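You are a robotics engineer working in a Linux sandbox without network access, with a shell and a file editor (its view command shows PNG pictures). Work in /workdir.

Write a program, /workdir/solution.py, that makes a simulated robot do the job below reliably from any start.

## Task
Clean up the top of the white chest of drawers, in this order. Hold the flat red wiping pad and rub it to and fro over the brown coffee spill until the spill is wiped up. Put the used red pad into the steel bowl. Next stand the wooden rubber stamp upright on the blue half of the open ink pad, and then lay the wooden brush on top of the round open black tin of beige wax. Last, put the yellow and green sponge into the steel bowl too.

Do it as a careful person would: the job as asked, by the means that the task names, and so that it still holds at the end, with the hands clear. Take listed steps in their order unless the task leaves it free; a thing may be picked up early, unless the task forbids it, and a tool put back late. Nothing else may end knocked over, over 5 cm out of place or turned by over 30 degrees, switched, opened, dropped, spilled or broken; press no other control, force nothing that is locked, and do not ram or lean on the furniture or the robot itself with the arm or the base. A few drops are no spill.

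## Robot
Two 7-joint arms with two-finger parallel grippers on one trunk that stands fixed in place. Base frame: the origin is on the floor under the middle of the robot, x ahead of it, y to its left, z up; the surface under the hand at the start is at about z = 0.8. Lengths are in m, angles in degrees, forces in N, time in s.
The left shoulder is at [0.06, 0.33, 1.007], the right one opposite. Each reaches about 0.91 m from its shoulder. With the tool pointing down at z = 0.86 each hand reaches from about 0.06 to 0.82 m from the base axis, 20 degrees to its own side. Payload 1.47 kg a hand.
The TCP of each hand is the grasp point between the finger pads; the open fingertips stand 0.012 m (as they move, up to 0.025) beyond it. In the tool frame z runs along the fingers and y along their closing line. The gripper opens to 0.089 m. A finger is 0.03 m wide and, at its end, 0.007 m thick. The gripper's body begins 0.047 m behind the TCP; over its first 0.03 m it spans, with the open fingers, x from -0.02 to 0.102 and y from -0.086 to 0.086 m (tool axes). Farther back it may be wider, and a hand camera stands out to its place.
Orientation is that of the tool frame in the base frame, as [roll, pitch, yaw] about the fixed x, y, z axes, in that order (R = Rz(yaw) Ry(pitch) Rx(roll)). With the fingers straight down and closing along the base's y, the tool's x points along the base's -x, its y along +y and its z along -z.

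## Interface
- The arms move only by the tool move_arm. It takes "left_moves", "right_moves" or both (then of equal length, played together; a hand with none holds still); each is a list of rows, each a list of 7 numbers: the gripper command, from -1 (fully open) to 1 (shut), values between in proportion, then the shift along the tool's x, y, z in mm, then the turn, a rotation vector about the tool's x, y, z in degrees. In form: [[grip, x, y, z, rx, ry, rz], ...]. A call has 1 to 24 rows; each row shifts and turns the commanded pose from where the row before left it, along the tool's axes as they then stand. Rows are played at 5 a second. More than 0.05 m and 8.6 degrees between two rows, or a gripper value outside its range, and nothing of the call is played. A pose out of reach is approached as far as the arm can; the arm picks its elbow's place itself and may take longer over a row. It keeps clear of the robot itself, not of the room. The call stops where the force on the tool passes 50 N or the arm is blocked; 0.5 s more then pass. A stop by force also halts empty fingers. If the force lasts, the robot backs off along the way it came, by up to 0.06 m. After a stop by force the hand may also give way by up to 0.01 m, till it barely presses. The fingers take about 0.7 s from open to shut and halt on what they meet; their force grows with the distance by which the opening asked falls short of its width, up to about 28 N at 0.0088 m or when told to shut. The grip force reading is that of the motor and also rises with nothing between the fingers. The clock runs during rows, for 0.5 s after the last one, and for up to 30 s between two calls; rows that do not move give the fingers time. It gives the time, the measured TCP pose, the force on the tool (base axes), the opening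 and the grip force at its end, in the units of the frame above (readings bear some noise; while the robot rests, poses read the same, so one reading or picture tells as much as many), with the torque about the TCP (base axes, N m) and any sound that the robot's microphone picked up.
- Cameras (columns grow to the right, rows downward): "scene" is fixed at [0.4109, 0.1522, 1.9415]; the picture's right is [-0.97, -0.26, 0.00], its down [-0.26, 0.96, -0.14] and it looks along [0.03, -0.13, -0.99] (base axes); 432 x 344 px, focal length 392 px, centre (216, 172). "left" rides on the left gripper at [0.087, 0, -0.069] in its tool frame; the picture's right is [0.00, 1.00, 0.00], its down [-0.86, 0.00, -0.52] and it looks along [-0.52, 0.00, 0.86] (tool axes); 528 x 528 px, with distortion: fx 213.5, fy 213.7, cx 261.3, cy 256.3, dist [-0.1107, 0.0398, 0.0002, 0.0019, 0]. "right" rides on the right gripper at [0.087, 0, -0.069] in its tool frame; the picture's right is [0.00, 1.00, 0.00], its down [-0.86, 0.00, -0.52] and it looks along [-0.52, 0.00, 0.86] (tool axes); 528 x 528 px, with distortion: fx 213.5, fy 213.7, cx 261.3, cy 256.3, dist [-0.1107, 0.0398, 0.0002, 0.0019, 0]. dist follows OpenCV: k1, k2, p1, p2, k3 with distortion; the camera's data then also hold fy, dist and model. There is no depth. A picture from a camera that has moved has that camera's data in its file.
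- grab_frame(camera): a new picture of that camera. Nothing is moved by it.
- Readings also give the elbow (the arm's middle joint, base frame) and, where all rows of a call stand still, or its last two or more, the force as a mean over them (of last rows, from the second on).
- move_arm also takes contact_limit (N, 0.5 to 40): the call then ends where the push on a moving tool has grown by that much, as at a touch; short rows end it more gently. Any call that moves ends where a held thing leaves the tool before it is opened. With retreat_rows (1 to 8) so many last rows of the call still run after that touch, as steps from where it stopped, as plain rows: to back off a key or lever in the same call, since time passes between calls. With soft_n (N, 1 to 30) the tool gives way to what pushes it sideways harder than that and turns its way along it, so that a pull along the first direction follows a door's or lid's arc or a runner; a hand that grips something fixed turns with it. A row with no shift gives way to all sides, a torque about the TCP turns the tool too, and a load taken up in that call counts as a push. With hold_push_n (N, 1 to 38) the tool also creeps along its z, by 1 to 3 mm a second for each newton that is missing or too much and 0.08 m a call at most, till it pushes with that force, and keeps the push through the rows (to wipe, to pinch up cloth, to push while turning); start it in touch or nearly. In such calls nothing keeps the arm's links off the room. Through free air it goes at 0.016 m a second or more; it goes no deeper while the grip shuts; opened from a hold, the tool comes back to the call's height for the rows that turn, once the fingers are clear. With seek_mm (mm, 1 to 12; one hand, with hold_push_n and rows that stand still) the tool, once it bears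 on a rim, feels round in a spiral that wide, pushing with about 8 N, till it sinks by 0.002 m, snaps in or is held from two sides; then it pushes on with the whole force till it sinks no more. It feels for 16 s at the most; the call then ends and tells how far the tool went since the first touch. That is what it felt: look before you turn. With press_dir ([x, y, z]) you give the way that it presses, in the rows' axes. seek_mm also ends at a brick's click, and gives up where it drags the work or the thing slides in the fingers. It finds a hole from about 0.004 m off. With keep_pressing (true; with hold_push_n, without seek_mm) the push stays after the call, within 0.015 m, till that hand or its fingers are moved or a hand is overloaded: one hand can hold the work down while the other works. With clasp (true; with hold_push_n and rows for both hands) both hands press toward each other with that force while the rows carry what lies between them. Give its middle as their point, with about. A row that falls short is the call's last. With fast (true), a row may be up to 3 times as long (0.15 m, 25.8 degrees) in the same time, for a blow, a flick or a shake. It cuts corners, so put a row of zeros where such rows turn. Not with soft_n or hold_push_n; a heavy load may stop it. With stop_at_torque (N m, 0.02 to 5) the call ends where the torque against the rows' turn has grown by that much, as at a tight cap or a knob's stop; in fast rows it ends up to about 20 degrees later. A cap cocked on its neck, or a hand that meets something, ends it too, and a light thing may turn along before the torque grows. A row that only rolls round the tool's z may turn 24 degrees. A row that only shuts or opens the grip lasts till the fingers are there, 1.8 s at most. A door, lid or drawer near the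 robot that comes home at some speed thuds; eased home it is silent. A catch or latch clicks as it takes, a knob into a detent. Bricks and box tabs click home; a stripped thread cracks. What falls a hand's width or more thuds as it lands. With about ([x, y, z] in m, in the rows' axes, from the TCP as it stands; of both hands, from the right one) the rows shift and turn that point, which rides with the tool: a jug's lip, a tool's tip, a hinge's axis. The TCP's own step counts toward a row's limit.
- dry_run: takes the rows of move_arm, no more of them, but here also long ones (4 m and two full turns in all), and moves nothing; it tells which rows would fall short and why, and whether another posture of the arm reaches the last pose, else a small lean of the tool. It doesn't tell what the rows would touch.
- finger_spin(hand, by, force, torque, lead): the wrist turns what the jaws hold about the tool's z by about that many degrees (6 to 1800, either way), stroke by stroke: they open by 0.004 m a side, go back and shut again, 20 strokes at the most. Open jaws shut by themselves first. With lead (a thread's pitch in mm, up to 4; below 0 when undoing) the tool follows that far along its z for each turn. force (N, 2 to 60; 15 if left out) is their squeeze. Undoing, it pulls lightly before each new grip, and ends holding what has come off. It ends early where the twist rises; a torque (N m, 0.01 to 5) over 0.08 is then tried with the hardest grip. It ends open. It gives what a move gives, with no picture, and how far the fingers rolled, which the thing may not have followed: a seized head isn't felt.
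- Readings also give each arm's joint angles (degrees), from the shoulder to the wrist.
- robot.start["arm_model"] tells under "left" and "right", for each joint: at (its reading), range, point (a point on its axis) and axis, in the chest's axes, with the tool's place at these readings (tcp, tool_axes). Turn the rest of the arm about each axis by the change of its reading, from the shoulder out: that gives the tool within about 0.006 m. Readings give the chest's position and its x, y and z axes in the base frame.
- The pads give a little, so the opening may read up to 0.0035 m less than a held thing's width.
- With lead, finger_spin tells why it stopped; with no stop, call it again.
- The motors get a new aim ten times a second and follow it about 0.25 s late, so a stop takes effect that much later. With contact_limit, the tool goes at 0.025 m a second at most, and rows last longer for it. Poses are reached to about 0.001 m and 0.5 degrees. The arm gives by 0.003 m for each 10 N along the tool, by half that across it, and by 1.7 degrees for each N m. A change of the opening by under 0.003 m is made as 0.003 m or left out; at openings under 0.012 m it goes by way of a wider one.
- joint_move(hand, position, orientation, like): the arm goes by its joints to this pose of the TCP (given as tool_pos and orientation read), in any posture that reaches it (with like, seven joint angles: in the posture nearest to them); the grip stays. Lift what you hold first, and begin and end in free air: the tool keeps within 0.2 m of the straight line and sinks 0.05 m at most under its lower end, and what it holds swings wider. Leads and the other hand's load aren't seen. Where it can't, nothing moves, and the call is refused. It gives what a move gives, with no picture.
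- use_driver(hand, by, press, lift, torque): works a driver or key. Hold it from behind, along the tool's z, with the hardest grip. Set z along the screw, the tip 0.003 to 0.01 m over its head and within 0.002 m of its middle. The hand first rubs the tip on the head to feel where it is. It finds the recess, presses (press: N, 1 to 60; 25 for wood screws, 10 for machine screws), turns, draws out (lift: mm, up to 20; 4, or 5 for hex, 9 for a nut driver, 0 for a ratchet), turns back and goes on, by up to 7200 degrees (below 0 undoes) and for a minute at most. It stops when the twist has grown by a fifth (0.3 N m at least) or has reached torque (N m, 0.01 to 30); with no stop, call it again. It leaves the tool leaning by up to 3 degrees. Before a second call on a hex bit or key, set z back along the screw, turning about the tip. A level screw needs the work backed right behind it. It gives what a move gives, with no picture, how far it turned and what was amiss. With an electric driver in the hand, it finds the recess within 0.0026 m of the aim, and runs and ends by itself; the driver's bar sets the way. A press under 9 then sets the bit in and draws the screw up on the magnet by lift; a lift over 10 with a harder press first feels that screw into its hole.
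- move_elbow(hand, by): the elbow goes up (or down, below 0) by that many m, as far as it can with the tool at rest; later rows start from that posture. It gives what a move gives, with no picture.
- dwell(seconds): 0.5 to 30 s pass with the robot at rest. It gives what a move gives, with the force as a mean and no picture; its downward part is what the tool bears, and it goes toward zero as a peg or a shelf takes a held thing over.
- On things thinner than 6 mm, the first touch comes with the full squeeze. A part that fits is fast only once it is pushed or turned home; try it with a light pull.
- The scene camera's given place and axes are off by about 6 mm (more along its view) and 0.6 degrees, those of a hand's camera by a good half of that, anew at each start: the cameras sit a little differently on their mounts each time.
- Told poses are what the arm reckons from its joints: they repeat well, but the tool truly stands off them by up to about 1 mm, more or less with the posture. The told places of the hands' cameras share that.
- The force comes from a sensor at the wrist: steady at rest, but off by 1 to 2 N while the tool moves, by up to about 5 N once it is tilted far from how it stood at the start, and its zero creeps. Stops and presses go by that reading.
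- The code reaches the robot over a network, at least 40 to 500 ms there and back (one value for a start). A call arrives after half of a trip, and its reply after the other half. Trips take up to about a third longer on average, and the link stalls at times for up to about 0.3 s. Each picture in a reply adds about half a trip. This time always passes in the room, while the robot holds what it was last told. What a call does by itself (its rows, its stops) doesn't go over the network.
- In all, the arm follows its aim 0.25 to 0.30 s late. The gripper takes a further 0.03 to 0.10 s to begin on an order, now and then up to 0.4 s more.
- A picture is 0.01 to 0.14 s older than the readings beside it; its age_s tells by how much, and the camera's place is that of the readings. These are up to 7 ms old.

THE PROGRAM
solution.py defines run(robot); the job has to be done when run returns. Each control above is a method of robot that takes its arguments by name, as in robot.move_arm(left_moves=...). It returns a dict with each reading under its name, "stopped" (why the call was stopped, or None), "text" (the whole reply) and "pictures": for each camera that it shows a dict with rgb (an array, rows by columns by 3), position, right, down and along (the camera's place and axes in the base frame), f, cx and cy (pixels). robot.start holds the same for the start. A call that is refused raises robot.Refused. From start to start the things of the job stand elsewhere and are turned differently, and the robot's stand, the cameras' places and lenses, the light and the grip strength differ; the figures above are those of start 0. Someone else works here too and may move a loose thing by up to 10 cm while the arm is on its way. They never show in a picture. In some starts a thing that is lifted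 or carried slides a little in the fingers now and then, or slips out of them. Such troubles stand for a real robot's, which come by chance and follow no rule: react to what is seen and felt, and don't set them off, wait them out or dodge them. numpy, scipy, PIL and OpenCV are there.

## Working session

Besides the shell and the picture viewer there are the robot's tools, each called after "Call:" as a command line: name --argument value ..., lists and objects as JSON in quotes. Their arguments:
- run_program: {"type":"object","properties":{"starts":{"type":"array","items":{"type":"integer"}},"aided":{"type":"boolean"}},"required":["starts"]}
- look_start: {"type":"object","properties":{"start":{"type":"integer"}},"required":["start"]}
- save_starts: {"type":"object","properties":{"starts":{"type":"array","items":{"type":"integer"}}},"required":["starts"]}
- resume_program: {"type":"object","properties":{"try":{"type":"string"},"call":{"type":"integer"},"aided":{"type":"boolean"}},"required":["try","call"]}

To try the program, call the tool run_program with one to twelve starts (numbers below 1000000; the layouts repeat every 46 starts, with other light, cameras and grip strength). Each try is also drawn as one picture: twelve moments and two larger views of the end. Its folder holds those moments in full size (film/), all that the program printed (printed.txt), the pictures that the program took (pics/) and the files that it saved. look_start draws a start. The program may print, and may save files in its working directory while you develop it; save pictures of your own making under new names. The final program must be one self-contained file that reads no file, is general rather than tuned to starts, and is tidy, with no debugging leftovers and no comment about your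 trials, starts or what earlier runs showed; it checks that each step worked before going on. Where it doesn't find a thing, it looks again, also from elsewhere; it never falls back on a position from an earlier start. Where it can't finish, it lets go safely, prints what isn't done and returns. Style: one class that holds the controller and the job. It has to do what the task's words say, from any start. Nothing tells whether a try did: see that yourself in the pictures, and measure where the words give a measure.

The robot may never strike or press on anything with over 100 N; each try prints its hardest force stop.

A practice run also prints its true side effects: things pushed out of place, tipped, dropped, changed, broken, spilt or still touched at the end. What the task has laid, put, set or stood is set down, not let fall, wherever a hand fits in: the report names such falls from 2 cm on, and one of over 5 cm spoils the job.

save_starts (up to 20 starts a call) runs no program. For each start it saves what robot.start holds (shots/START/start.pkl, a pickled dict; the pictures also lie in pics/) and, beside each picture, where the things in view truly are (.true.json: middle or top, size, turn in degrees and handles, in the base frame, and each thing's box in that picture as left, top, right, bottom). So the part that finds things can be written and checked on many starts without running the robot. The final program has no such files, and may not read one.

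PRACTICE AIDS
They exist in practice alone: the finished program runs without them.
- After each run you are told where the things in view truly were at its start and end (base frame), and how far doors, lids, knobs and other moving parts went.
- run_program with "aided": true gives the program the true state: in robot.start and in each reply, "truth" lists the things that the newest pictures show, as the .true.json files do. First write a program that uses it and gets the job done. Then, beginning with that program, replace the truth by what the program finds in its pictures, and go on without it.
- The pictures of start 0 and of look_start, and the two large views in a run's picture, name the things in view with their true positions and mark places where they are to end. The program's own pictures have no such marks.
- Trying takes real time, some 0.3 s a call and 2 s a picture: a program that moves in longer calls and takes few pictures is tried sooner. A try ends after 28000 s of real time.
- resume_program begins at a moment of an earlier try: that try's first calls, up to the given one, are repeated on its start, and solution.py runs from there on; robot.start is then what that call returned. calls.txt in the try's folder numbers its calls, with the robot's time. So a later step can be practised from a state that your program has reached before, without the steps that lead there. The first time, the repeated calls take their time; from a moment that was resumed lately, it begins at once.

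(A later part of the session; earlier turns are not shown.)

```bash
cd /workdir && cat src/e_plan.py; cat src/c_see.py
```

```text
    # ------------------------------------------------------------ choosing grasps and releases

    def grasps(self, thing):
        """Poses to grip a thing in, and a cost for each."""
        if thing.name == "pad":
            return self.pinches(thing)
        centre = thing.at + thing.axes @ UP * (KNOB - 0.003 if thing.name == "stamp" else 0.016)
        if thing.name == "stamp" and thing.rest is RESTS["stamp"][0]:
            yaw, tilt = combinations(np.arange(0, 360, 15), [0, 15, 30, 42])
            along = np.zeros(len(yaw))
        elif thing.name == "stamp":
            turn, tilt = combinations([0, 180], [-45, -35, -25, -12, 0, 15, 30, 38, 45, 55, 62])
            yaw, along = bearing(thing.axes @ UP) + turn, np.zeros(len(turn))
        else:
            ends = 0.03 if thing.name == "brush" else 0.016
            turn, tilt, along = combinations([0, 180], [0, 15, 28, 40, 50], np.linspace(-ends, ends, 5))
            yaw, centre = thing.yaw + turn, middle_of(thing)
        points = centre + heading(yaw) * along[:, None]
        lean = np.radians(np.abs(tilt))
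        points[:, 2] = np.maximum(points[:, 2], TOP + thing.floor + 0.004 + 0.0243 * np.cos(lean) + 0.015 * np.sin(lean))
        return np.c_[points, yaw, tilt, 0 * yaw], 0.5 * lean ** 2 + 700 * along ** 2

    def pinches(self, pad):
        """Poses with one fingertip on the top beyond an end of the pad and the other on the pad."""
        end, side, across = combinations([0, 180], [-1, 1], [0, -0.012, 0.012, -0.024, 0.024])
        out, sideways = heading(pad.yaw + end), heading(pad.yaw + end + 90)
        points = pad.at + 0.044 * out + across[:, None] * sideways + 0.025 * UP
        poses = np.c_[points, pad.yaw + end + 90 * side, 0 * side, 3.5 * side]
        backed = np.minimum(self.inset(points + 0.045 * out), self.inset(points - 0.045 * out))
        return poses, np.where(backed < 0.004, np.inf, 60 * np.abs(across) + 30 * (0.02 - backed).clip(0))

    def loads(self, thing, grasps):
        """Where a thing is in the tool frame after these grasps.

        The pad's origin is then in its fold, level with the TCP, and its x points to the flap.
        """
        at, axes = np.tile(thing.at, (len(grasps), 1)), np.tile(thing.axes, (len(grasps), 1, 1))
        if thing.name == "pad":
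            flap = grasps[:, 3] + 90 * np.sign(grasps[:, 5])
            axes, grasps = attitudes(flap), grasps * [1, 1, 1, 1, 1, 0]
            at = grasps[:, :3] + axes[..., 1] * ((at - grasps[:, :3]) * axes[..., 1]).sum(1, keepdims=True)
        back = frames(grasps[:, 3:]).transpose(0, 2, 1)
        return (back @ (at - grasps[:, :3])[..., None])[..., 0], back @ axes

    def load(self, thing, grasp):
        """A thing as it is held after one grasp."""
        (at,), (axes,) = self.loads(thing, grasp[None])
        parts = [HANGING_PAD] if thing.name == "pad" else SHAPES[thing.name]
        balls = np.concatenate([packed(part, 0.008) for part in parts])
        balls[:, :3] = balls[:, :3] @ axes.T + at
        return Record(name=thing.name, rest=thing.rest, at=at, axes=axes, balls=balls)

    def goal(self, name):
        """The poses that a thing may end its step in, and a cost for each."""
        target = self.things[TARGETS[name]]
        if name == "stamp":
            turn, slide = combinations(np.arange(0, 360, 15), [0, -0.012, 0.012])
            at, axes = target.at + 0.014 * UP + slide[:, None] * target.axes[:, 0], attitudes(target.yaw + turn)
            cost = 1.2 * np.abs(heading(turn)[:, 1]) + 30 * np.abs(slide)
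        elif name == "brush":
            yaw, roll, nearer = combinations(np.arange(0, 360, 10), [0, -11, 11, -22, 22], [0, 0.007, 0.014])
            at = target.at + np.c_[-nearer, 0 * yaw, 0.018 + 0.018 * np.abs(heading(roll)[:, 1])]
            axes, cost = attitudes(yaw, 0, roll), (roll / 16) ** 2 + 50 * nearer
            corners = SHAPES[name][0] @ axes.transpose(0, 2, 1) + at[:, None]
            cost += crowded(self.room(corners, 0.0, 6, target.name))
        elif name == "sponge":
            yaw, pitch, nearer = combinations(np.arange(0, 360, 15), [0, -15, 15, -30, 30], [0, 0.012, 0.024])
            at = target.at + np.c_[-nearer, 0 * yaw, 0.022 + 0.03 * np.abs(heading(pitch)[:, 1])]
            axes, cost = attitudes(yaw, pitch), 0.4 * (pitch / 30) ** 2 + 30 * nearer
        else:
            yaw, roll = combinations(np.arange(0, 360, 15), [0, -12, 12, -24, 24])
            axes, cost = attitudes(yaw, 0, roll), 0.4 * (roll / 30) ** 2
            at = target.at + 0.098 * UP - axes @ [-0.005, 0, 0.04]
        return Record(at=at, axes=axes, cost=cost, target=target.name)

    def free_spots(self, thing, near):
        """Poses on the bare top to put a thing down in for a while, and a cost for each.

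        A stamp that lies and can't be stood up may be laid down again with its knob toward the robot.
        """
        name = thing.name
        spots = on_top(GRID[::12, ::12][self.inset(GRID[::12, ::12]) > 0.08])
        apart = [beside(prism(part), spots) for other in self.things.values() if other.name != name
                 for part in placed(other)]
        if self.spill is not None and self.spill.any():
            apart.append(beside(prism(on_top(GRID[self.spill])), spots) - 0.03)
        spare = np.min(apart, 0) - norm(np.concatenate(SHAPES[name])[:, :2]).max()
        costs = 4 * norm(spots[:, :2] - near) + 40 * (0.05 - spare).clip(0) + np.where(spare < 0.012, np.inf, 0)
        spot, yaw = combinations(np.argsort(costs)[:12], np.arange(0, 360, 30))
        at, axes, cost = spots[spot], attitudes(yaw), costs[spot]
        if name == "pad":
            at += WIPE_HEIGHT * UP - 0.025 * heading(yaw)
        elif name == "stamp" and thing.rest.lift:
            lying = axes @ thing.rest.tip
            at = np.r_[at, at + thing.rest.lift * UP - 0.04 * heading(bearing(lying[..., 2]))]
            axes, cost = np.r_[axes, lying], np.r_[cost, cost + np.where(lying[:, 0, 2] < -0.6, 3, np.inf)]
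        return Record(at=at, axes=axes, cost=cost, target=None)

    def releases(self, hand, name, at, axes, goal, costs):
        """Pairs of a load's index and a pose that brings that load to the goal, the best first."""
        tools = goal.axes @ axes[:, None].transpose(0, 1, 3, 2)
        poses = np.concatenate([goal.at - (tools @ at[:, None, :, None])[..., 0], angles_of(tools)], -1).reshape(-1, 6)
        away = lifted(shifted(poses, np.tile(-UNROLL * (name == "pad") * goal.axes[..., 0], (len(at), 1))), 0.07)
        costs = (costs[:, None] + goal.cost).ravel() + np.maximum(self.strain(hand, poses), self.strain(hand, away))
        costs[(np.abs(poses[:, 4]) > 70) | (np.abs(poses[:, 5]) > 35)] = np.inf
        balls = hand_balls(GRIPS[name].release)

        def crowding(some):
            return np.maximum(self.crowding(poses[some], balls, skip=name), self.crowding(away[some], balls, [0], "bowl"))

        for cost, i in cheapest(costs, crowding):
            yield cost, hand, i // len(goal.cost), poses[i]

    def hover(self, pose, name=None):
        """Where the hand waits over a pose, empty or with this thing."""
        clear = {None: TOP + 0.125, "pad": TOP + RIM_HEIGHT + PAD_HANG + 0.015, "sponge": TOP + RIM_HEIGHT + 0.06}
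        if name and beside(prism(placed(self.things["bowl"])[0]), pose[:3]) > 0:
            clear = {"pad": TOP + PAD_HANG + 0.02}
        return lifted(pose, max(clear.get(name, 0) - pose[2], 0.035))

    def descent(self, release, load):
        """Three poses that lead down to a release; the pad is laid down from its flap's end."""
        if load.name != "pad":
            return self.hover(release, load.name), lifted(release, 0.035), release
        over = shifted(release, 0.06 * frames(release[3:]) @ load.axes[:, 0])
        return self.hover(over, "pad"), lifted(over, 0.1), release

    def deliverable(self, hand, joints, start, release, load):
        """Whether the arm can bring a load from a pose to its release."""
        way, balls = self.descent(release, load), hand_balls(GRIPS[load.name].release)
        route = self.route(hand, joints, start, way[0], np.r_[balls, load.balls], True)
        return route is not None and self.glide(hand, route.joints, way, balls) is not None

    def plan(self, name, goal, hands, near=None):
        """The hand, grasp and finger gap that best bring a thing to a goal, or None; near favours a pose."""
        thing, gaps = self.things[name], GRIPS[name].open
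        poses, costs = self.grasps(thing)
        costs = costs + sum(0.7 * alike(poses, bad) for bad in self.failed)
        if near is not None:
            costs += 1.5 * (np.abs(wrap(poses[:, 3:] - near[3:])).sum(1) / 40).clip(0, 1)
        costs = np.concatenate([costs + self.crowding(poses, hand_balls(gap), skip=name) + 60 * (gaps[0] - gap)
                                for gap in gaps])
        grasps, gaps = np.tile(poses, (len(gaps), 1)), np.repeat(gaps, len(poses))
        at, axes = self.loads(thing, grasps)
        options = [self.releases(hand, name, at, axes, goal, costs + self.strain(hand, grasps)) for hand in hands]
        tried, lifts = Counter(), {}
        with self.without(name):
            for _, hand, i, release in heapq.merge(*options, key=lambda option: option[0]):
                hover, lift = self.hover(grasps[i]), self.hover(grasps[i], name)
                if (hand, i) not in lifts:
                    joints = easy_posture(self.arms[hand], hover)
                    lifts[hand, i] = self.glide(hand, joints, [hover, grasps[i], lift], hand_balls(gaps[i]))
                sort = hand, i % len(poses), round(release[4] / 10)
                if lifts[hand, i] is not None and tried[sort] < 2:
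                    if self.deliverable(hand, lifts[hand, i], lift, release, self.load(thing, grasps[i])):
                        return Record(hand=hand, grasp=grasps[i], gap=float(gaps[i]), release=release)
                    tried[sort] += 1
                    if sum(tried.values()) > 40:
                        break
        return None

    @contextmanager
    def without(self, name):
        """Leave a thing out of the room for a while."""
        thing = self.things.pop(name)
        try:
            yield
        finally:
            self.things[name] = thing

    def release_pose(self, hand, goal, near=None):
        """The best pose to let go of the hand's load in; near favours a pose."""
        load, pose = self.held[hand], self.pose(hand)
        tools = angles_of(goal.axes @ load.axes.T)
        turn = np.abs(wrap(tools - (pose if near is None else near)[3:])).sum(1)
        goal = Record(at=goal.at, axes=goal.axes, cost=goal.cost + (turn / 600 if near is None else (turn / 30).clip(0, 1)))
        tried = set()
        for *_, release in self.releases(hand, load.name, load.at[None], load.axes[None], goal, np.zeros(1)):
            sort = tuple((release[3:] / [30, 10, 10]).round())
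            if sort not in tried and len(tried) < 40:
                tried.add(sort)
                if self.deliverable(hand, self.joints(hand), pose, release, load):
                    return release
        raise RuntimeError(f"no way to set the {load.name} down")

    def stroke(self, hand, dirty):
        """The two ends of the stroke that best wipes these cells, and the cells that it covers."""
        load, cells = self.held[hand], GRID[dirty]
        taken = np.zeros(GRID.shape[:2], bool)
        for thing in self.things.values():
            for part in placed(thing):
                taken |= beside(prism(part), GRID) < 0
        spare = cv2.distanceTransform((~taken).astype(np.uint8), cv2.DIST_L2, 5) * CELL
        footprint = np.stack(combinations(np.linspace(*PAD_SPAN, 12), np.linspace(-PAD_HALF, PAD_HALF, 11), [0]), -1)
        balls, options = hand_balls(self.gap(hand)), []
        for yaw in range(0, 360, 15):
            axes = spin(yaw)
            along, across = (cells @ axes[:2, :2]).T
            stops = np.arange(along.min() - WIPE_SPAN[1] + 0.02, along.max() - WIPE_SPAN[0] - 0.01, 0.005)
            lanes = (across.min() + across.max()) / 2 + np.arange(-0.048, 0.049, 0.008)
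            points = on_top(np.stack(np.meshgrid(stops, lanes), -1), WIPE_HEIGHT) @ axes.T
            tool = axes @ load.axes.T
            poses = np.concatenate([points - tool @ load.at, np.broadcast_to(angles_of(tool), points.shape)], -1)
            under = (((points[..., None, :] + footprint @ axes.T)[..., :2] - ORIGIN) / CELL).round().astype(int)
            room = spare[under[..., 0].clip(0, spare.shape[0] - 1), under[..., 1].clip(0, spare.shape[1] - 1)].min(-1)
            cost = np.where((room > 0.004) & (self.inset(points) > 0.03), self.strain(hand, poses), np.inf)
            cost += 0.6 * (1 - room / 0.015).clip(0)
            clear = np.isfinite(cost)
            if clear.any():
                cost[clear] += self.crowding(poses[clear], balls, (0, 0.04)) / 3
            for lane, row, costs in zip(lanes, poses, cost):
                free = max(np.split(np.arange(len(stops)), np.flatnonzero(np.isinf(costs))), key=len)
                free = free[np.isfinite(costs[free])]
                if len(free) > 6:
                    rub = np.minimum(stops[free[-1]], along - WIPE_SPAN[0]) - np.maximum(stops[free[0]], along - WIPE_SPAN[1])
                    worth = (rub / 0.02).clip(0, 1) * ((WIPE_HALF + 0.004 - np.abs(across - lane)) / 0.012).clip(0, 1)
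                    if worth.mean() > 0.05:
                        options.append((costs[free].max() - 8 * worth.mean(), row[free[0]], row[free[-1]], worth > 0.3))
        for _, near, far, covers in sorted(options, key=lambda option: option[0])[:40:2]:
            hover = self.over_stroke(near, far)
            route = self.route(hand, self.joints(hand), self.pose(hand), hover, self.tool_balls(hand), True)
            if route and self.glide(hand, route.joints, [hover, near, far], balls) is not None:
                covered = dirty.copy()
                covered[dirty] = covers
                return near, far, covered
        raise RuntimeError("the pad can't get at the spill")

    def over_stroke(self, near, far):
        """Where the pad hangs before it is laid down at the near end of a stroke."""
        return shifted(near, 0.06 * heading(bearing(far - near)) + (PAD_HANG + 0.02 - WIPE_HEIGHT) * UP)

# ---------------------------------------------------------------- the job

LOOSE = ("bowl", "pad", "stamp", "brush", "sponge", "ink pad", "tin")
OTHERS = ("bottle", "timer", "card")
TARGETS = {"pad": "bowl", "stamp": "ink pad", "brush": "tin", "sponge": "bowl"}  # in the job's order
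PARK = np.array([0.40, 0.33, 1.16, 0, 32, -12])  # of the left hand; its camera overlooks the top
LOOKOUTS = np.array([[0.33, 0.20, 1.14, 0, 25, -5], [0.50, 0.22, 1.08, 0, 35, -5]])
TRIES = 8


class Cleaner:
    """The controller and the job. A step that goes wrong raises RuntimeError and is tried again."""

    def __init__(self, robot):
        self.robot = robot
        self.now = robot.start
        self.arms = {hand: arm_model(robot.start, hand) for hand in SIDES}
        self.gaps = {hand: OPEN for hand in SIDES}  # as asked for
        self.held = {hand: None for hand in SIDES}
        self.things = {}
        self.views, self.shown = [], set()  # the last survey, and the things that showed in it
        self.left_in_bowl, self.in_bowl = set(), set()  # by what the hands did, and as seen
        self.spill = self.dirty = None  # cells that the coffee covered, and that are yet to be wiped
        self.displaced = np.zeros(3)  # how far the ink pad was moved off the spill
        self.tries = Counter()
        self.aim, self.failed = None, []  # the grasp under way, and those that went wrong
        self.top = (np.abs(GRID[..., 0] - 0.55) < 0.2) & (np.abs(GRID[..., 1]) < 0.35)
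        self.front = self.right = None

    # ------------------------------------------------------------ readings

    def joints(self, hand):
        return np.radians(self.now[f"{hand}_joint angles"])

    def gap(self, hand):
        return self.now[f"{hand}_finger_gap"]

    def pose(self, hand):
        axes = Rotation.from_euler("xyz", self.now[f"{hand}_orientation"], degrees=True).as_matrix()
        return np.r_[self.now[f"{hand}_tool_pos"], angles_of(axes)]

    def tool_balls(self, hand):
        balls = hand_balls(self.gap(hand))
        return np.r_[balls, self.held[hand].balls] if self.held[hand] else balls

    def load_of(self, name):
        return next((load for load in self.held.values() if load and load.name == name), None)

    def holds(self, hand, name):
        low, high = GRIPS[name].held
        return low < self.gap(hand) < high and self.now[f"{hand}_grasp_force"] > 2

    # ------------------------------------------------------------ seeing

    def view_of(self, picture):
        balls = [arm_balls(self.arms[hand], self.joints(hand)[None], self.tool_balls(hand)) for hand in SIDES]
        return make_view(picture, np.concatenate([centres[0] for centres, _ in balls]),
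                         np.concatenate([radii for _, radii in balls]), self.top)

    def look(self, *cameras):
        return [self.view_of(self.robot.grab_frame(camera=camera)["pictures"][camera]) for camera in cameras]

    def inset(self, points):
        """How far points lie inside the edges of the top."""
        x, y = points[..., 0] - self.front, points[..., 1] - self.right
        return np.minimum(np.minimum(x, DEPTH - x), np.minimum(y, WIDTH - y))

    def covered(self, view, names):
        """The cells that these things hide in a view."""
        return outline(view, [part for name in names if name in self.things for part in placed(self.things[name])]) > 0

    def floor_under(self, name, spot):
        """The height of what a thing at this spot rests on."""
        floor = 0.0
        if name in ("stamp", "brush", "sponge"):
            for support in {"ink pad", "tin"} & self.things.keys():
                box = prism(placed(self.things[support])[0])
                if beside(box, spot) < 0:
                    floor = box.top - TOP
        return floor

    def matches(self, name, rest, views):
        """The poses in which a thing that rests this way might fit the views."""
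        zone = self.inset(GRID) > (0.01 if name == "jug" else -0.15)
        height = (np.concatenate(rest.parts) @ rest.tip.T)[:, 2].mean() + rest.lift
        evidence, middles = [], []
        for view in views:
            telling = zone & view.seen & ~grown(self.covered(view, ["bowl"]), 0.006)
            if name in LOOSE:
                telling &= ~grown(self.covered(view, LOOK_ALIKES.get(rest.colour, [])), 0.012)
            elif name == "jug":
                telling &= ~grown(self.covered(view, self.things.keys() - {name}), 0.01)
            hidden = self.covered(view, {"stamp", "brush", "sponge", "bottle", "timer", "jug"} - {name})
            mask = telling & (glassy(view, self.top) if name == "jug" else coloured(view, rest.colour))
            if name == "bottle":  # its label is taken in
                mask = grown(grown(mask, 0.016), -0.016) & telling
            weight = np.where(self.top & ~self.covered(view, {"tin"} - {name}), 1, 0.3).astype(np.float32)
            evidence.append(mask * weight - (telling & ~mask & ~hidden))
            for blob in blobs(grown(grown(grown(mask, 0.002), -0.006), 0.004), 0.0004)[:4]:
                middle = GRID[blob].mean(0)
                middles.append(middle + (view.eye[:2] - middle) * height / (view.eye[2] - TOP))
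        if name in self.things:
            middles.insert(0, np.concatenate(placed(self.things[name], rest.parts)).mean(0)[:2])
        fits = [fit(name, rest, views, evidence, middle, self.floor_under(name, middle))
                for i, middle in enumerate(middles)
                if self.inset(middle) > -0.01 and all(norm(middle - other) > 0.02 for other in middles[:i])]
        return [thing for thing in fits if thing.shown > 0.3 and self.inset(thing.at) > 0.012]

    def find(self, name, views):
        """The best match for a thing in these views, or None; it has to be better far from where it was."""
        old, found = self.things.get(name), []
        if name == "bowl":
            far = norm(GRID - old.at[:2]).clip(0, 0.4) if old else 0
            return find_bowl(views, (self.inset(GRID) < 0.04) + 0.3 * far)

        def belief(new):
            return new.quality + (0.12 - min(norm(new.at - old.at), 0.4) if old else 0)

        for rest in RESTS[name]:
            if all(thing.quality < 0.85 - rest.doubt for thing in found):
                found += [thing for thing in self.matches(name, rest, views) if belief(thing) + rest.doubt > rest.least]
        thing = max(found, key=belief, default=None)
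        if thing and name == "ink pad":
            sides = [posed(name, thing.rest, *thing.at[:2], thing.yaw + turn, 0.0) for turn in (0, 180)]
            best = min(sides, key=lambda side: lid_brightness(side, views))
            thing.yaw, thing.axes = best.yaw, best.axes
        return thing

    def update(self, views, names=LOOSE):
        """Take over the places of those things that the views show, and return their names.

        A poorer view than the last counts only if the thing has tipped or clearly moved.
        """
        shown = set()
        for name in names:
            if name in self.in_bowl or self.load_of(name):
                continue
            old, new = self.things.get(name), self.find(name, views)
            if new:
                shown.add(name)
                if (not old or new.sure > 0.7 * old.sure or norm(new.at - old.at) > 0.012 + 0.03 / new.sure
                        or new.axes[:, 2] @ old.axes[:, 2] < 0.5 and new.sure > 1.2):
                    self.things[name] = new
        return shown

    def shows_in_bowl(self, name, view):
        """Whether the colour of the pad or the sponge fills a good part of the bowl's mouth."""
        mouth = outline(view, [lathe((0.095, RIM_HEIGHT)) + self.things["bowl"].at]) > 0
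        inside = coloured(view, f"{name} in bowl") & mouth & ~grown(self.covered(view, ["bottle"]), 0.012)
        return inside.sum() > 0.05 * mouth.sum()

    def stain(self, views, colour):
        """The cells that have a colour in most views that see them, and those that any view sees."""
        wet, known = np.zeros((2,) + GRID.shape[:2], np.int8)
        for view in views:
            bare = view.seen & self.top & ~grown(self.covered(view, self.things), 0.004)
            wet += bare & coloured(view, colour)
            known += bare
        return 2 * wet > known, known > 0

    def account(self, views):
        """Update what is known from these views, and note which things they account for."""
        self.shown |= self.update(views, ["bowl"])
        inside = {name for name in {"pad", "sponge"} - self.things.keys()
                  if "bowl" in self.shown and any(self.shows_in_bowl(name, view) for view in views)}
        self.in_bowl |= inside & self.left_in_bowl
        self.shown |= self.update(views, LOOSE[1:])
        self.in_bowl |= inside - self.things.keys()
        self.shown |= self.in_bowl
        if "brush" in self.shown and "tin" in self.things:
            if norm((self.things["brush"].at - self.things["tin"].at)[:2]) < 0.06:
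                self.shown.add("tin")

    def survey(self):
        """Look over the top with both hands parked."""
        for hand in SIDES:
            self.park(hand)
        self.views, self.shown = self.look(*SIDES), set()
        self.account(self.views)

    def seek(self, *names):
        """Look from elsewhere until these things have shown."""
        for lookout, hand in itertools.product(LOOKOUTS, SIDES):
            if set(names) - self.shown and self.take_route(hand, mirrored(lookout, hand)):
                self.views += self.look(hand)
                self.park(hand)
                self.account(self.views)
        if set(names) - self.shown:
            self.account(self.look("scene"))
        if set(names) - self.shown:
            raise RuntimeError("can't find the " + " or the ".join(sorted(set(names) - self.shown)))
```

```bash
cd /workdir && sed -n 1,215p src/a_geom.py; cat dev/trace.py; cat dev/resume2.py
```

```text
"""Clean up the top of the chest of drawers.

The spill is wiped up with the red pad, the pad goes into the bowl, the stamp onto the ink
pad, the brush onto the wax tin and the sponge into the bowl.

Things are found by fitting their outlines to colour masks of the hand cameras' pictures,
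mapped onto the plane of the top. Grasps and ways are chosen with a model of the arms and of
the room. A pose is (x, y, z, yaw, tilt, roll): with all angles 0 the fingers point down and
the camera is on the far side; tilt leans the fingertips toward the camera's side.
"""
import functools
import heapq
import itertools
import math
from collections import Counter
from contextlib import contextmanager, suppress
from types import SimpleNamespace as Record

import cv2
import numpy as np
from scipy.ndimage import gaussian_filter1d, maximum_filter1d
from scipy.spatial.transform import Rotation

TOP = 0.8  # height of the chest's top
DEPTH, WIDTH = 0.49, 1.04  # its size
WALL_GAP = 0.02  # from its back edge to the wall
SHELF_DEPTH, SHELF_HEIGHT = 0.30, 1.39  # the shelf on that wall
SIDES = {"left": 1, "right": -1}
OPEN = 0.0887  # widest gap of the fingers
STRAIGHT_ELBOW = math.radians(25)  # at lower readings the elbow bends the other way
UP = np.array([0.0, 0.0, 1.0])

CELL = 0.002  # grid on the plane of the top that pictures are mapped onto
ORIGIN = np.array([0.10, -0.76])
GRID = np.stack(np.mgrid[:480, :800], -1) * CELL + ORIGIN


# ---------------------------------------------------------------- geometry

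def frames(angles):
    """Tool axes for (yaw, tilt, roll)."""
    angles = np.asarray(angles, float)
    turn = Rotation.from_euler("ZYX", angles.reshape(-1, 3) * [1, -1, 1], degrees=True)
    return (turn.as_matrix() * [1, -1, -1]).reshape(angles.shape[:-1] + (3, 3))


def angles_of(axes):
    """(yaw, tilt, roll) for tool axes."""
    x, y, z = np.moveaxis(axes[..., 2, :], -1, 0)
    return np.stack([bearing(axes[..., 0]), np.degrees(np.arcsin(x.clip(-1, 1))), np.degrees(np.arctan2(-y, -z))], -1)


def attitudes(yaw, pitch=0, roll=0):
    """The axes of a thing, for arrays of angles."""
    angles = np.stack(np.broadcast_arrays(yaw, pitch, roll), -1)
    return Rotation.from_euler("ZYX", angles, degrees=True).as_matrix()


def spin(yaw):
    """Rotation about the vertical."""
    c, s = math.cos(math.radians(yaw)), math.sin(math.radians(yaw))
    return np.array([[c, -s, 0], [s, c, 0], [0, 0, 1.0]])


def heading(yaw):
    """Level unit vectors in these directions."""
    yaw = np.radians(yaw)
    return np.stack([np.cos(yaw), np.sin(yaw), np.zeros_like(yaw)], -1)


def bearing(vector):
    return np.degrees(np.arctan2(vector[..., 1], vector[..., 0]))


def wrap(angle, period=360):
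    return (angle + period / 2) % period - period / 2


def norm(vector):
    return np.linalg.norm(vector, axis=-1)


def combinations(*choices):
    """One array for each list of choices, together running through all combinations."""
    return [grid.ravel() for grid in np.meshgrid(*choices, indexing="ij")]


def shifted(pose, shift):
    return pose + np.concatenate([shift, np.zeros_like(shift)], -1)


def lifted(pose, rise):
    """The pose backed off by this height, between straight up and along the fingers."""
    back = heading(pose[..., 3]) * np.tan(np.radians(pose[..., 4:5].clip(0) / 2))
    return shifted(pose, (UP - back) * np.asarray(rise)[..., None])


def mirrored(pose, hand):
    """A pose of the left hand, for either hand."""
    return pose * [1, SIDES[hand], 1, SIDES[hand], 1, SIDES[hand]]


def between(a, b, steps):
    """Evenly spaced poses after a, up to b."""
    part = np.linspace(0, 1, steps + 1)[1:, None]
    return a[..., None, :] + (b - a)[..., None, :] * part


def alike(a, b):
    """Whether poses differ by little."""
    return (norm((a - b)[..., :3]) < 0.02) & (np.abs(wrap((a - b)[..., 3:])).max(-1) < 20)


def crowded(room):
    """A cost for the lack of room."""
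    return np.where(room < 0.005, np.inf, 3 * (1 - room / 0.024).clip(0) ** 2)


def cheapest(costs, surcharge):
    """Pairs of total cost and index, the lowest first; surcharges are worked out only as needed."""
    order, heap = np.argsort(costs)[:np.isfinite(costs).sum()], []
    for first in range(0, len(order), 300):
        some = order[first:first + 300]
        while heap and heap[0][0] <= costs[some[0]]:
            yield heapq.heappop(heap)
        for total, i in zip(costs[some] + surcharge(some), some):
            if total < np.inf:
                heapq.heappush(heap, (total, i))
    yield from sorted(heap)


def carried(poses, points):
    """Points given in the tool frame, at these poses."""
    return points @ np.swapaxes(frames(poses[..., 3:]), -1, -2) + poses[..., None, :3]


# ---------------------------------------------------------------- the things

def block(length, width, low, high, y=0.0):
    return np.stack(combinations([-length / 2, length / 2], [y - width / 2, y + width / 2], [low, high]), -1)


def lathe(*rings):
    """Corners of a round body, from its (radius, height) profile."""
    return np.concatenate([heading(np.arange(0, 360, 20.0)) * r + UP * z for r, z in rings])


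# Convex parts; the origin is under the middle of a thing and x runs along it.
SHAPES = {
    "pad": [block(0.15, 0.10, 0, 0.009)],
    "stamp": [block(0.062, 0.032, 0, 0.02), lathe((0.008, 0.02), (0.008, 0.04)),
              lathe((0.008, 0.038), (0.016, 0.06), (0.014, 0.07), (0.006, 0.078))],
    "brush": [block(0.12, 0.036, 0, 0.036)],
    "sponge": [block(0.09, 0.06, 0, 0.032)],
    "ink pad": [block(0.11, 0.072, 0, 0.014), block(0.11, 0.072, 0, 0.007, y=0.073)],
    "tin": [lathe((0.038, 0), (0.038, 0.018))],
    "bowl": [lathe((0.068, 0), (0.113, 0.096))],
    "bottle": [lathe((0.04, 0), (0.04, 0.15)), lathe((0.055, 0.15), (0.055, 0.225))],
    "timer": [lathe((0.033, 0), (0.033, 0.062))],
    "jug": [lathe((0.05, 0), (0.068, 0.145))],
    "card": [block(0.10, 0.06, 0, 0.002)],
}
WOOD = [block(0.058, 0.026, 0.008, 0.016), lathe((0.006, 0.016), (0.006, 0.041)),
        lathe((0.006, 0.041), (0.012, 0.052), (0.014, 0.064), (0.008, 0.074))]
BRISTLES = block(0.108, 0.03, 0.006, 0.034)
FELT = block(0.10, 0.062, 0.010, 0.014)
WAX = lathe((0.0355, 0.016))
KNOB = 0.061  # height of the middle of the stamp's knob
RIM_RADIUS, RIM_HEIGHT = 0.107, 0.095

# Hue, saturation and value ranges, with the white of the top as value 1.
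COLOURS = {
    "red": [((-14, 12), (0.40, 1), (0.12, 2))],
    "blue": [((212, 250), (0.40, 1), (0.2, 2))],
    "beige": [((36, 46), (0.31, 0.54), (0.5, 2))],
    "wood": [((19, 36), (0.27, 0.66), (0.25, 2))],
    "bristle": [((33, 58), (0.11, 0.50), (0.07, 0.5)), ((33, 58), (0.11, 0.31), (0.5, 0.82))],
    "green": [((95, 160), (0.20, 1), (0.15, 1))],
    "sponge": [((95, 160), (0.14, 1), (0.15, 1)), ((43, 95), (0.42, 1), (0.2, 2))],
    "yellow": [((43, 70), (0.42, 1), (0.2, 2))],
    "brown": [((14, 36), (0.45, 1), (0.25, 1.2))],
    "stained": [((14, 42), (0.16, 1), (0.25, 1.5))],
    "pad in bowl": [((-25, 16), (0.17, 1), (0.08, 2))],
    "sponge in bowl": [((90, 175), (0.10, 1), (0.06, 0.6)), ((36, 70), (0.32, 1), (0.1, 2))],
}
LOOK_ALIKES = {"red": ["timer"], "wood": ["bottle"], "green": ["bottle"], "beige": ["sponge"],
               "sponge": ["bottle", "card"]}


def resting(colour, parts, axis=(0, 0, 0), lift=0.0, period=180, doubt=0.0, least=0.5):
    """One way for a thing to rest: how it is tipped, which parts show which colour, and how well at least."""
    tip = Rotation.from_rotvec(axis, degrees=True).as_matrix()
    return Record(colour=colour, parts=parts, tip=tip, lift=lift, period=period, doubt=doubt, least=least)


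RESTS = {
    "pad": [resting("red", SHAPES["pad"])],
    "ink pad": [resting("blue", [FELT])],
    "tin": [resting("beige", [WAX], period=0)],
    "brush": [resting("bristle", [BRISTLES])],
    "stamp": [resting("wood", WOOD),
              resting("wood", WOOD, (90, 0, 0), 0.016, 360, 0.03),
              resting("wood", WOOD, (0, 90, 0), 0.031, 360, 0.06),
              resting("wood", WOOD, (0, 110, 0), 0.036, 360, 0.06)],
    "sponge": [resting("green", [block(0.088, 0.058, 0.025, 0.032)]),
               resting("sponge", SHAPES["sponge"], doubt=0.3),
               resting("sponge", SHAPES["sponge"], (90, 0, 0), 0.03, doubt=0.35)],
    "bottle": [resting("green", [lathe((0.03, 0), (0.032, 0.1), (0.014, 0.16))], period=0, least=0.25),
               resting("green", [lathe((0.034, 0), (0.037, 0.09), (0.014, 0.16))], (0, 80, 0), 0.03, 360, 0.1)],
    "timer": [resting("red", [lathe((0.029, 0.04), (0.027, 0.056))], period=0)],
    "jug": [resting("glass", [lathe((0.045, 0), (0.058, 0.145))], period=0, least=0.15)],
    "card": [resting("yellow", SHAPES["card"])],
}

# Finger gaps: round a thing (also a tighter one), asked for to grip it, read while it is held, and to let it go.


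import time, traceback, sys, pickle
np.set_printoptions(precision=3, suppress=True, linewidth=200)
_NAMES={'bowl':'steel bowl','pad':'scouring pad','ink pad':'ink pad','tin':'open tin of shoe wax','sponge':'sponge','stamp':'rubber stamp','brush':'pale wax brush','bottle':'proofer spray','jug':'measuring jug','timer':'dial','card':'job card'}
class _Tap:
    def __init__(s, robot):
        s.r=robot; s.start=robot.start; s.Refused=robot.Refused; s.n=0; s.truth={}; s.f=open('log.txt','w'); s.note(robot.start); s.t=0; s.frames=[]
    def note(s, r):
        tr=r.get('truth') or []
        if isinstance(tr,dict): tr=tr.get('things',[])
        for t in tr: s.truth[t['name']]=t
        s.t=r.get('t',getattr(s,'t',0))
    def log(s,*a): print(f'[{s.n} {s.t:.0f}s]',*a,file=s.f,flush=True)
    def __getattr__(s,name):
        def call(**kw):
            r=getattr(s.r,name)(**kw); s.n+=1; s.note(r)
            if name=='move_arm':
                h='left' if 'left_moves' in kw else 'right'; opts={k:v for k,v in kw.items() if 'moves' not in k}
                if opts or r['stopped'] or len(kw[h+'_moves'])==1:
                    s.log('   .',h,len(kw[h+'_moves']),{k:v for k,v in opts.items() if k!='press_dir'},np.array(r[h+'_tool_pos']),'F',np.array(r[h+'_ft_force']).round(1),'gap',r[h+'_finger_gap'],r[h+'_grasp_force'],(r['stopped'] or '')[-45:])
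            if name=='joint_move': s.log('   . joint_move',kw['hand'],r['stopped'] or '')
            return r
        return call
class _Traced(Cleaner):
    def __init__(s,robot):
        s.tap=_Tap(robot); super().__init__(s.tap); s.shots=[]
    def view_of(s,p):
        s.shots.append((s.tap.n,{k:v for k,v in p.items() if k!='rgb'},{k:v for k,v in s.now.items() if k.startswith(('left','right'))},dict(s.held),dict(s.things),dict(s.tap.truth),(s.front,s.right)))
        return super().view_of(p)
    def update(s,views,names=LOOSE):
        t0=time.process_time(); was=dict(s.things); shown=super().update(views,names); out=[]
        for n in names:
            if n in shown:
                t=s.things[n]; tr=s.tap.truth.get(_NAMES[n]); txt=f'{n[:3]} '+('=' if was.get(n) is t else f'q{t.quality:.2f}')
                k=[r is t.rest for r in RESTS.get(n,[t.rest])].index(True)
                if k: txt+=f' rest{k}'
                if tr:
                    e=norm(t.at[:2]-tr['centre'][:2])*1000; txt+=f' e{e:.0f}'+('!' if e>9 else '')
                    if n in('brush','stamp','ink pad','pad') and 'yaw' in tr:
                        txt+=f" a{wrap(t.yaw-tr['yaw']+(90 if n=='brush' else 0),360 if n=='ink pad' else 180):.0f}"
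                else: txt+=f' ({t.at[0]:.3f},{t.at[1]:.3f},{t.yaw:.0f})'
                out.append(txt)
            elif n not in s.in_bowl and not any(l and l.name==n for l in s.held.values()): out.append(n[:3]+' -')
        (len(names)>1 or out[0][-1] in '-!') and s.tap.log('  see',len(views),' | '.join(out),f'cpu{time.process_time()-t0:.1f}')
        return shown
    def begin(s):
        super().begin(); s.tap.log('top',round(s.front,3),round(s.right,3),'spill',None if s.spill is None else (s.spill.sum()*4,GRID[s.spill].mean(0)))
    def pick(s,name,goal,plan):
        s.tap.log('PICK',name,plan.hand,plan.grasp,'->',plan.release); return super().pick(name,goal,plan)
    def lower(s,hand,release,b):
        s.tap.log('LOWER',s.held[hand].name,release); return super().lower(hand,release,b)
    def shove(s,name,shifts):
        s.tap.log('SHOVE',name); r=super().shove(name,shifts); s.tap.log('  shoved',r); return r
    def shed(s,h,f):
        s.tap.log('SHED'); super().shed(h,f)
    def stroke(s,h,d):
        r=super().stroke(h,d); s.tap.log('STROKE',r[0],r[1][:2],'covers',r[2].sum(),'of',d.sum()); return r
    def residue(s,h):
        r=super().residue(h); s.tap.log('  residue',r[0].sum(),'known',r[1][s.spill].mean().round(2)); return r
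    def survey(s):
        s.tap.log('SURVEY'); super().survey(); s.tap.log('  done:',[n for n in TARGETS if s.done(n)],'pad z',s.tap.truth['scouring pad']['centre'][2] if 'scouring pad' in s.tap.truth else '')
    def seek(s,*n):
        if set(n)-s.shown: s.tap.log('SEEK',set(n)-s.shown)
        super().seek(*n)
    def sight(s,h,near,n):
        s.tap.log('SIGHT',n); super().sight(h,near,n)
    def back_off(s,h):
        s.tap.log('BACKOFF',sys.exc_info()[1],s.pose(h)); super().back_off(h); s.tap.log('   now',s.pose(h),np.degrees(s.joints(h)))
    def grip(s,h,name,g):
        f=s.find
        def find(n,v):
            r=f(n,v); s.tap.log('  LASTLOOK',n,r and f'd{1000*norm(middle_of(r)-middle_of(s.things[n])):.0f} q{r.quality:.2f} shown{r.shown:.2f} up{r.axes[:,2]@s.things[n].axes[:,2]:.1f}'); return r
        s.find=find
        try: super().grip(h,name,g)
        finally: del s.find
    def recover(s):
        s.tap.log('TROUBLE',sys.exc_info()[1],[f.name for f in traceback.extract_tb(sys.exc_info()[2])][1:])
        try: super().recover()
        except Exception as e: s.tap.log('RECOVER FAILED',e); raise
def run(robot):
    c=_Traced(robot)
    try: c.work()
    finally:
        c.tap.log('END'); pickle.dump(c.shots,open('shots.pkl','wb'))


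# practice only: begin in the middle of a try with what that try knew
def _begin(s):
    sh=[x for x in pickle.load(open("/workdir/runs/"+_FROM+"/shots.pkl","rb")) if x[0]<=_CALL][-1]
    for hand in SIDES: s.gaps[hand]=min(s.gap(hand),OPEN)
    s.front,s.right=sh[6]; s.top=s.inset(GRID)>0; s.things=dict(sh[4])
    for t in s.things.values():
        if t.name in RESTS: t.rest=([r for r in RESTS[t.name] if np.allclose(r.tip,t.rest.tip) and r.colour==t.rest.colour]+RESTS[t.name])[0]
    s.spill=np.zeros(GRID.shape[:2],bool); s.spill[0,0]=True; s.left_in_bowl.add("pad")
Cleaner.begin=_begin
_am=arm_model
def arm_model(start,hand):
    return _am(start if "arm_model" in start else pickle.load(open("/workdir/shots/0/start.pkl","rb")),hand)
```

```bash
cd /workdir && sed -n 215,240p src/a_geom.py; for r in 038_start92 038_start41 038_start22; do echo "== $r"; tail -22 runs/$r/log.txt | cut -c1-220; done
```

```text
# Finger gaps: round a thing (also a tighter one), asked for to grip it, read while it is held, and to let it go.
GRIPS = {
    "pad": Record(open=[0.078], shut=0.0, held=(0.003, 0.03), release=OPEN),
    "stamp": Record(open=[0.064, 0.048], shut=0.0, held=(0.022, 0.038), release=0.056),
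    "brush": Record(open=[0.064, 0.052], shut=0.0, held=(0.028, 0.046), release=0.05),
    "sponge": Record(open=[OPEN, 0.077], shut=0.034, held=(0.02, 0.06), release=0.08),
}

# The pad is held by a fold at one end; its other half is a flap beside the fingers. Along
# the closing line from the TCP toward the flap: what lies on the top, and what wipes.
PAD_SPAN, PAD_HALF = (-0.025, 0.092), 0.053
WIPE_SPAN, WIPE_HALF = (0.004, 0.064), 0.044
PAD_HANG = 0.112  # how far the flap hangs below the TCP
HANGING_PAD = block(0.04, 0.1, -PAD_HANG, 0.0)
WIPE_HEIGHT = 0.03  # of the TCP over the top while it wipes
# To let it go, step by step: the finger gap, and the TCP's way from the flap and up. The fold
# unrolls as the outer finger opens, and the pad springs flat as the inner one draws back.
UNROLL = 0.046
SHEDDING = np.r_[np.linspace(0, [OPEN, 0.038, 0.006], 7)[1:], [[0.07, 0.042, 0.012], [0.055, UNROLL, 0.018]]]
SPECK = 0.00004  # an area too small to tell from the grain of a picture


def placed(thing, parts=None):
    """The corners of a thing's parts in the base frame."""
    return [part @ thing.axes.T + thing.at for part in parts or SHAPES[thing.name]]

== 038_start92
[111 209s]    . left 1 {} [ 0.436 -0.112  0.832] F [-0.4  0.1 -0.2] gap 0.08 0.1 
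[114 212s]   see 2 bow q0.49 e9 | sta = e6 a-1 | bru = e7 a0 | spo q0.97 e8 | ink = e3 a0 | tin - cpu0.2
[114 212s] SURVEY
[117 217s]   see 2 bow q0.47 e10! cpu0.1
[117 217s]   see 2 sta q0.88 e7 a-8 | bru = e7 a0 | spo = e8 | ink = e3 a0 | tin - cpu0.1
[117 217s]   done: ['pad', 'stamp', 'brush'] pad z 0.845
[117 217s] PICK sponge right [  0.435  -0.112   0.832 329.5    28.      0.   ] -> [ 0.71  -0.286  0.861 -0.    13.    -0.   ]
[119 225s]    . joint_move right 
[122 227s]   see 2 bow = e10! | sta = e7 a-8 | bru = e7 a0 | spo q0.98 e6 | ink = e3 a0 | tin - cpu0.2
[124 233s]    . right 10 {'contact_limit': 2.5} [ 0.433 -0.112  0.832] F [-1.  -0.3  0.1] gap 0.0888 0.1 
[126 233s]   LASTLOOK sponge d1 q0.99 shown0.92 up1.0
[127 236s]    . right 1 {} [ 0.433 -0.111  0.836] F [-1.9 -0.3  5.6] gap 0.0355 11.0 
[131 243s]   see 2 bow q0.45 e11! | sta = e7 a-8 | bru = e7 a0 | ink = e3 a0 | tin - cpu0.2
[132 247s] LOWER sponge [  0.711  -0.284   0.861 -30.     13.      0.   ]
[133 250s]    . right 11 {'contact_limit': 2.5} [ 0.712 -0.285  0.856] F [ 0.1 -0.4  2. ] gap 0.0355 8.5  the row's line, as far along as the tool got
[134 252s]    . right 1 {} [ 0.711 -0.283  0.855] F [-0.4 -0.7  0.1] gap 0.0808 0.0 
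[135 255s] SURVEY
[137 260s]    . joint_move right 
[139 260s]   see 2 bow q0.44 e10! cpu0.1
[139 260s]   see 2 sta q0.88 e6 a-4 | bru = e7 a0 | ink = e3 a0 | tin - cpu0.1
[139 260s]   done: ['pad', 'stamp', 'brush', 'sponge'] pad z 0.824
[139 260s] END
== 038_start41
[132 209s]   see 2 bow = e1 | sta q0.90 rest1 e38! a-0 | bru = e3 a0 | spo q0.99 e5 | ink q0.99 e4 a-0 | tin - cpu0.3
[134 214s]    . left 12 {'contact_limit': 2.5} [0.445 0.185 0.855] F [0.1 0.1 1.8] gap 0.0 22.5  the row's line, as far along as the tool got
[135 215s]    . left 2 {'hold_push_n': 6} [0.445 0.185 0.853] F [0.3 0.4 3.3] gap 0.0 22.0 
[136 219s]    . left 17 {'hold_push_n': 6} [0.369 0.185 0.849] F [3.3 0.3 5.7] gap 0.0 22.1 
[137 221s]   shoved [-0.08  0.    0.  ]
[137 221s] SURVEY
[140 224s]   see 2 sta = rest1 e26! a-6 | bru = e3 a0 | spo q0.96 e8 | ink q0.96 e9 a0 | tin - cpu0.2
[140 224s]   done: ['pad', 'brush'] pad z 0.845
[140 224s] PICK sponge right [  0.342   0.19    0.831 338.5    15.      0.   ] -> [ 0.636 -0.228  0.862 15.    -0.    -0.   ]
[144 232s]   see 2 bow = e1 | sta q0.94 rest1 e39! a2 | bru = e3 a0 | spo q0.99 e5 | ink = e9 a0 | tin - cpu0.3
[146 237s]    . right 10 {'contact_limit': 2.5} [0.342 0.186 0.831] F [-0.5  0.2  0.1] gap 0.0888 0.1 
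[148 237s]   LASTLOOK sponge d2 q1.00 shown1.00 up1.0
[149 239s]    . right 1 {} [0.342 0.187 0.835] F [-1.  -0.2  5.1] gap 0.0368 11.1 
[154 248s]   see 2 bow = e1 | sta = rest1 e39! a2 | bru = e3 a0 | ink q0.91 e8 a-2 | tin - cpu0.2
[155 250s] LOWER sponge [  0.636  -0.228   0.862 -15.     -0.      0.   ]
[156 253s]    . right 11 {'contact_limit': 2.5} [ 0.635 -0.228  0.855] F [-0.4  0.4  1.5] gap 0.0365 9.8  the row's line, as far along as the tool got
[157 255s]    . right 1 {} [ 0.636 -0.228  0.855] F [-0.2  0.1 -0.2] gap 0.0795 0.0 
[158 256s] SURVEY
[160 262s]    . joint_move right 
[162 262s]   see 2 sta = rest1 e39! a2 | bru = e3 a0 | ink q0.96 e8 a-0 | tin - cpu0.1
[162 262s]   done: ['pad', 'brush', 'sponge'] pad z 0.823
[162 262s] END
== 038_start22
[130 191s]    . right 3 {'contact_limit': 2.5} [0.699 0.08  0.854] F [-0.8 -0.2  0.5] gap 0.036 27.5  the row's line, as far along as the tool got
[131 192s]    . right 1 {} [0.699 0.08  0.854] F [-0.5  0.  -0.8] gap 0.0499 0.0 
[134 194s]   see 2 bow - | sta = e1 a-3 | bru q0.87 e3 a0 | spo = e7 | ink = e9! a-1 | tin = e10! cpu0.2
[134 194s] SURVEY
[136 201s]    . joint_move right 
[138 201s]   see 2 bow = e13! cpu0.1
[138 201s]   see 2 sta = e1 a-3 | bru = e3 a0 | spo = e7 | ink = e9! a-1 | tin = e10! cpu0.1
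[138 201s]   done: ['pad', 'stamp', 'brush'] pad z 0.843
[138 201s] PICK sponge right [ 0.463  0.224  0.832 -5.25  40.    -0.   ] -> [ 0.599 -0.388  0.869 -0.    10.    -0.   ]
[142 210s]   see 2 bow = e13! | sta q0.87 e10! a-2 | bru = e3 a0 | spo q0.95 e2 | ink = e9! a-1 | tin = e10! cpu0.2
[144 214s]    . right 10 {'contact_limit': 2.5} [0.463 0.23  0.833] F [-0.7  0.  -0.2] gap 0.0888 0.1 
[146 214s]   LASTLOOK sponge d2 q0.83 shown1.00 up1.0
[147 217s]    . right 1 {} [0.463 0.231 0.836] F [-1.5  0.2  4.9] gap 0.0365 9.6 
[149 219s]    . right 1 {} [0.452 0.232 0.868] F [-0.5  0.  -0.4] gap 0.0355 8.5 
[153 227s]   see 2 bow = e13! | sta = e10! a-2 | bru = e3 a0 | ink = e9! a-1 | tin = e10! cpu0.2
[154 230s] LOWER sponge [ 0.599 -0.388  0.869 -0.    10.     0.   ]
[155 232s]    . right 11 {'contact_limit': 2.5} [ 0.599 -0.387  0.864] F [-0.2 -0.1  1.5] gap 0.036 8.0  the row's line, as far along as the tool got
[156 234s]    . right 1 {} [ 0.599 -0.388  0.864] F [ 0.1 -0.9  0.1] gap 0.0808 0.6 
[157 236s] SURVEY
[160 239s]   see 2 sta q0.84 e6 a-7 | bru = e3 a0 | ink = e9! a-1 | tin = e10! cpu0.1
[160 239s]   done: ['pad', 'stamp', 'brush', 'sponge'] pad z 0.823
[160 239s] END
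```

```bash
cd /workdir && for r in 038_start92 038_start41 038_start22; do echo "== $r"; tail -9 runs/$r/calls.txt | cut -c1-400; ls runs/$r runs/$r/film; done
```

```text
== 038_start92
131 244.3 s grab_frame
132 246.7 s move_arm
133 249.9 s move_arm
134 252.2 s move_arm
135 255.1 s move_arm
136 258.4 s move_arm
137 260.0 s joint_move
138 260.3 s grab_frame
139 260.9 s grab_frame
runs/038_start92:
calls.txt
film
film.png
log.txt
pics
printed.txt
shots.pkl
solution.py

runs/038_start92/film:
00_0s.png
01_23s.png
02_43s.png
03_56s.png
04_78s.png
05_95s.png
06_116s.png
07_140s.png
08_169s.png
09_193s.png
10_230s.png
11_261s.png
== 038_start41
154 248.5 s grab_frame
155 250.4 s move_arm
156 253.3 s move_arm
157 254.6 s move_arm
158 256.5 s move_arm
159 259.9 s move_arm
160 262.1 s joint_move
161 262.3 s grab_frame
162 262.5 s grab_frame
runs/038_start41:
calls.txt
film
film.png
log.txt
pics
printed.txt
shots.pkl
solution.py

runs/038_start41/film:
00_0s.png
01_21s.png
02_35s.png
03_58s.png
04_77s.png
05_98s.png
06_120s.png
07_144s.png
08_174s.png
09_209s.png
10_234s.png
11_263s.png
== 038_start22
152 227.5 s grab_frame
153 227.7 s grab_frame
154 229.5 s move_arm
155 232.3 s move_arm
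156 233.5 s move_arm
157 235.5 s move_arm
158 238.9 s move_arm
159 239.0 s grab_frame
160 239.1 s grab_frame
runs/038_start22:
calls.txt
film
film.png
log.txt
pics
printed.txt
shots.pkl
solution.py

runs/038_start22/film:
00_0s.png
01_18s.png
02_31s.png
03_50s.png
04_70s.png
05_89s.png
06_103s.png
07_126s.png
08_149s.png
09_180s.png
10_201s.png
11_239s.png
```

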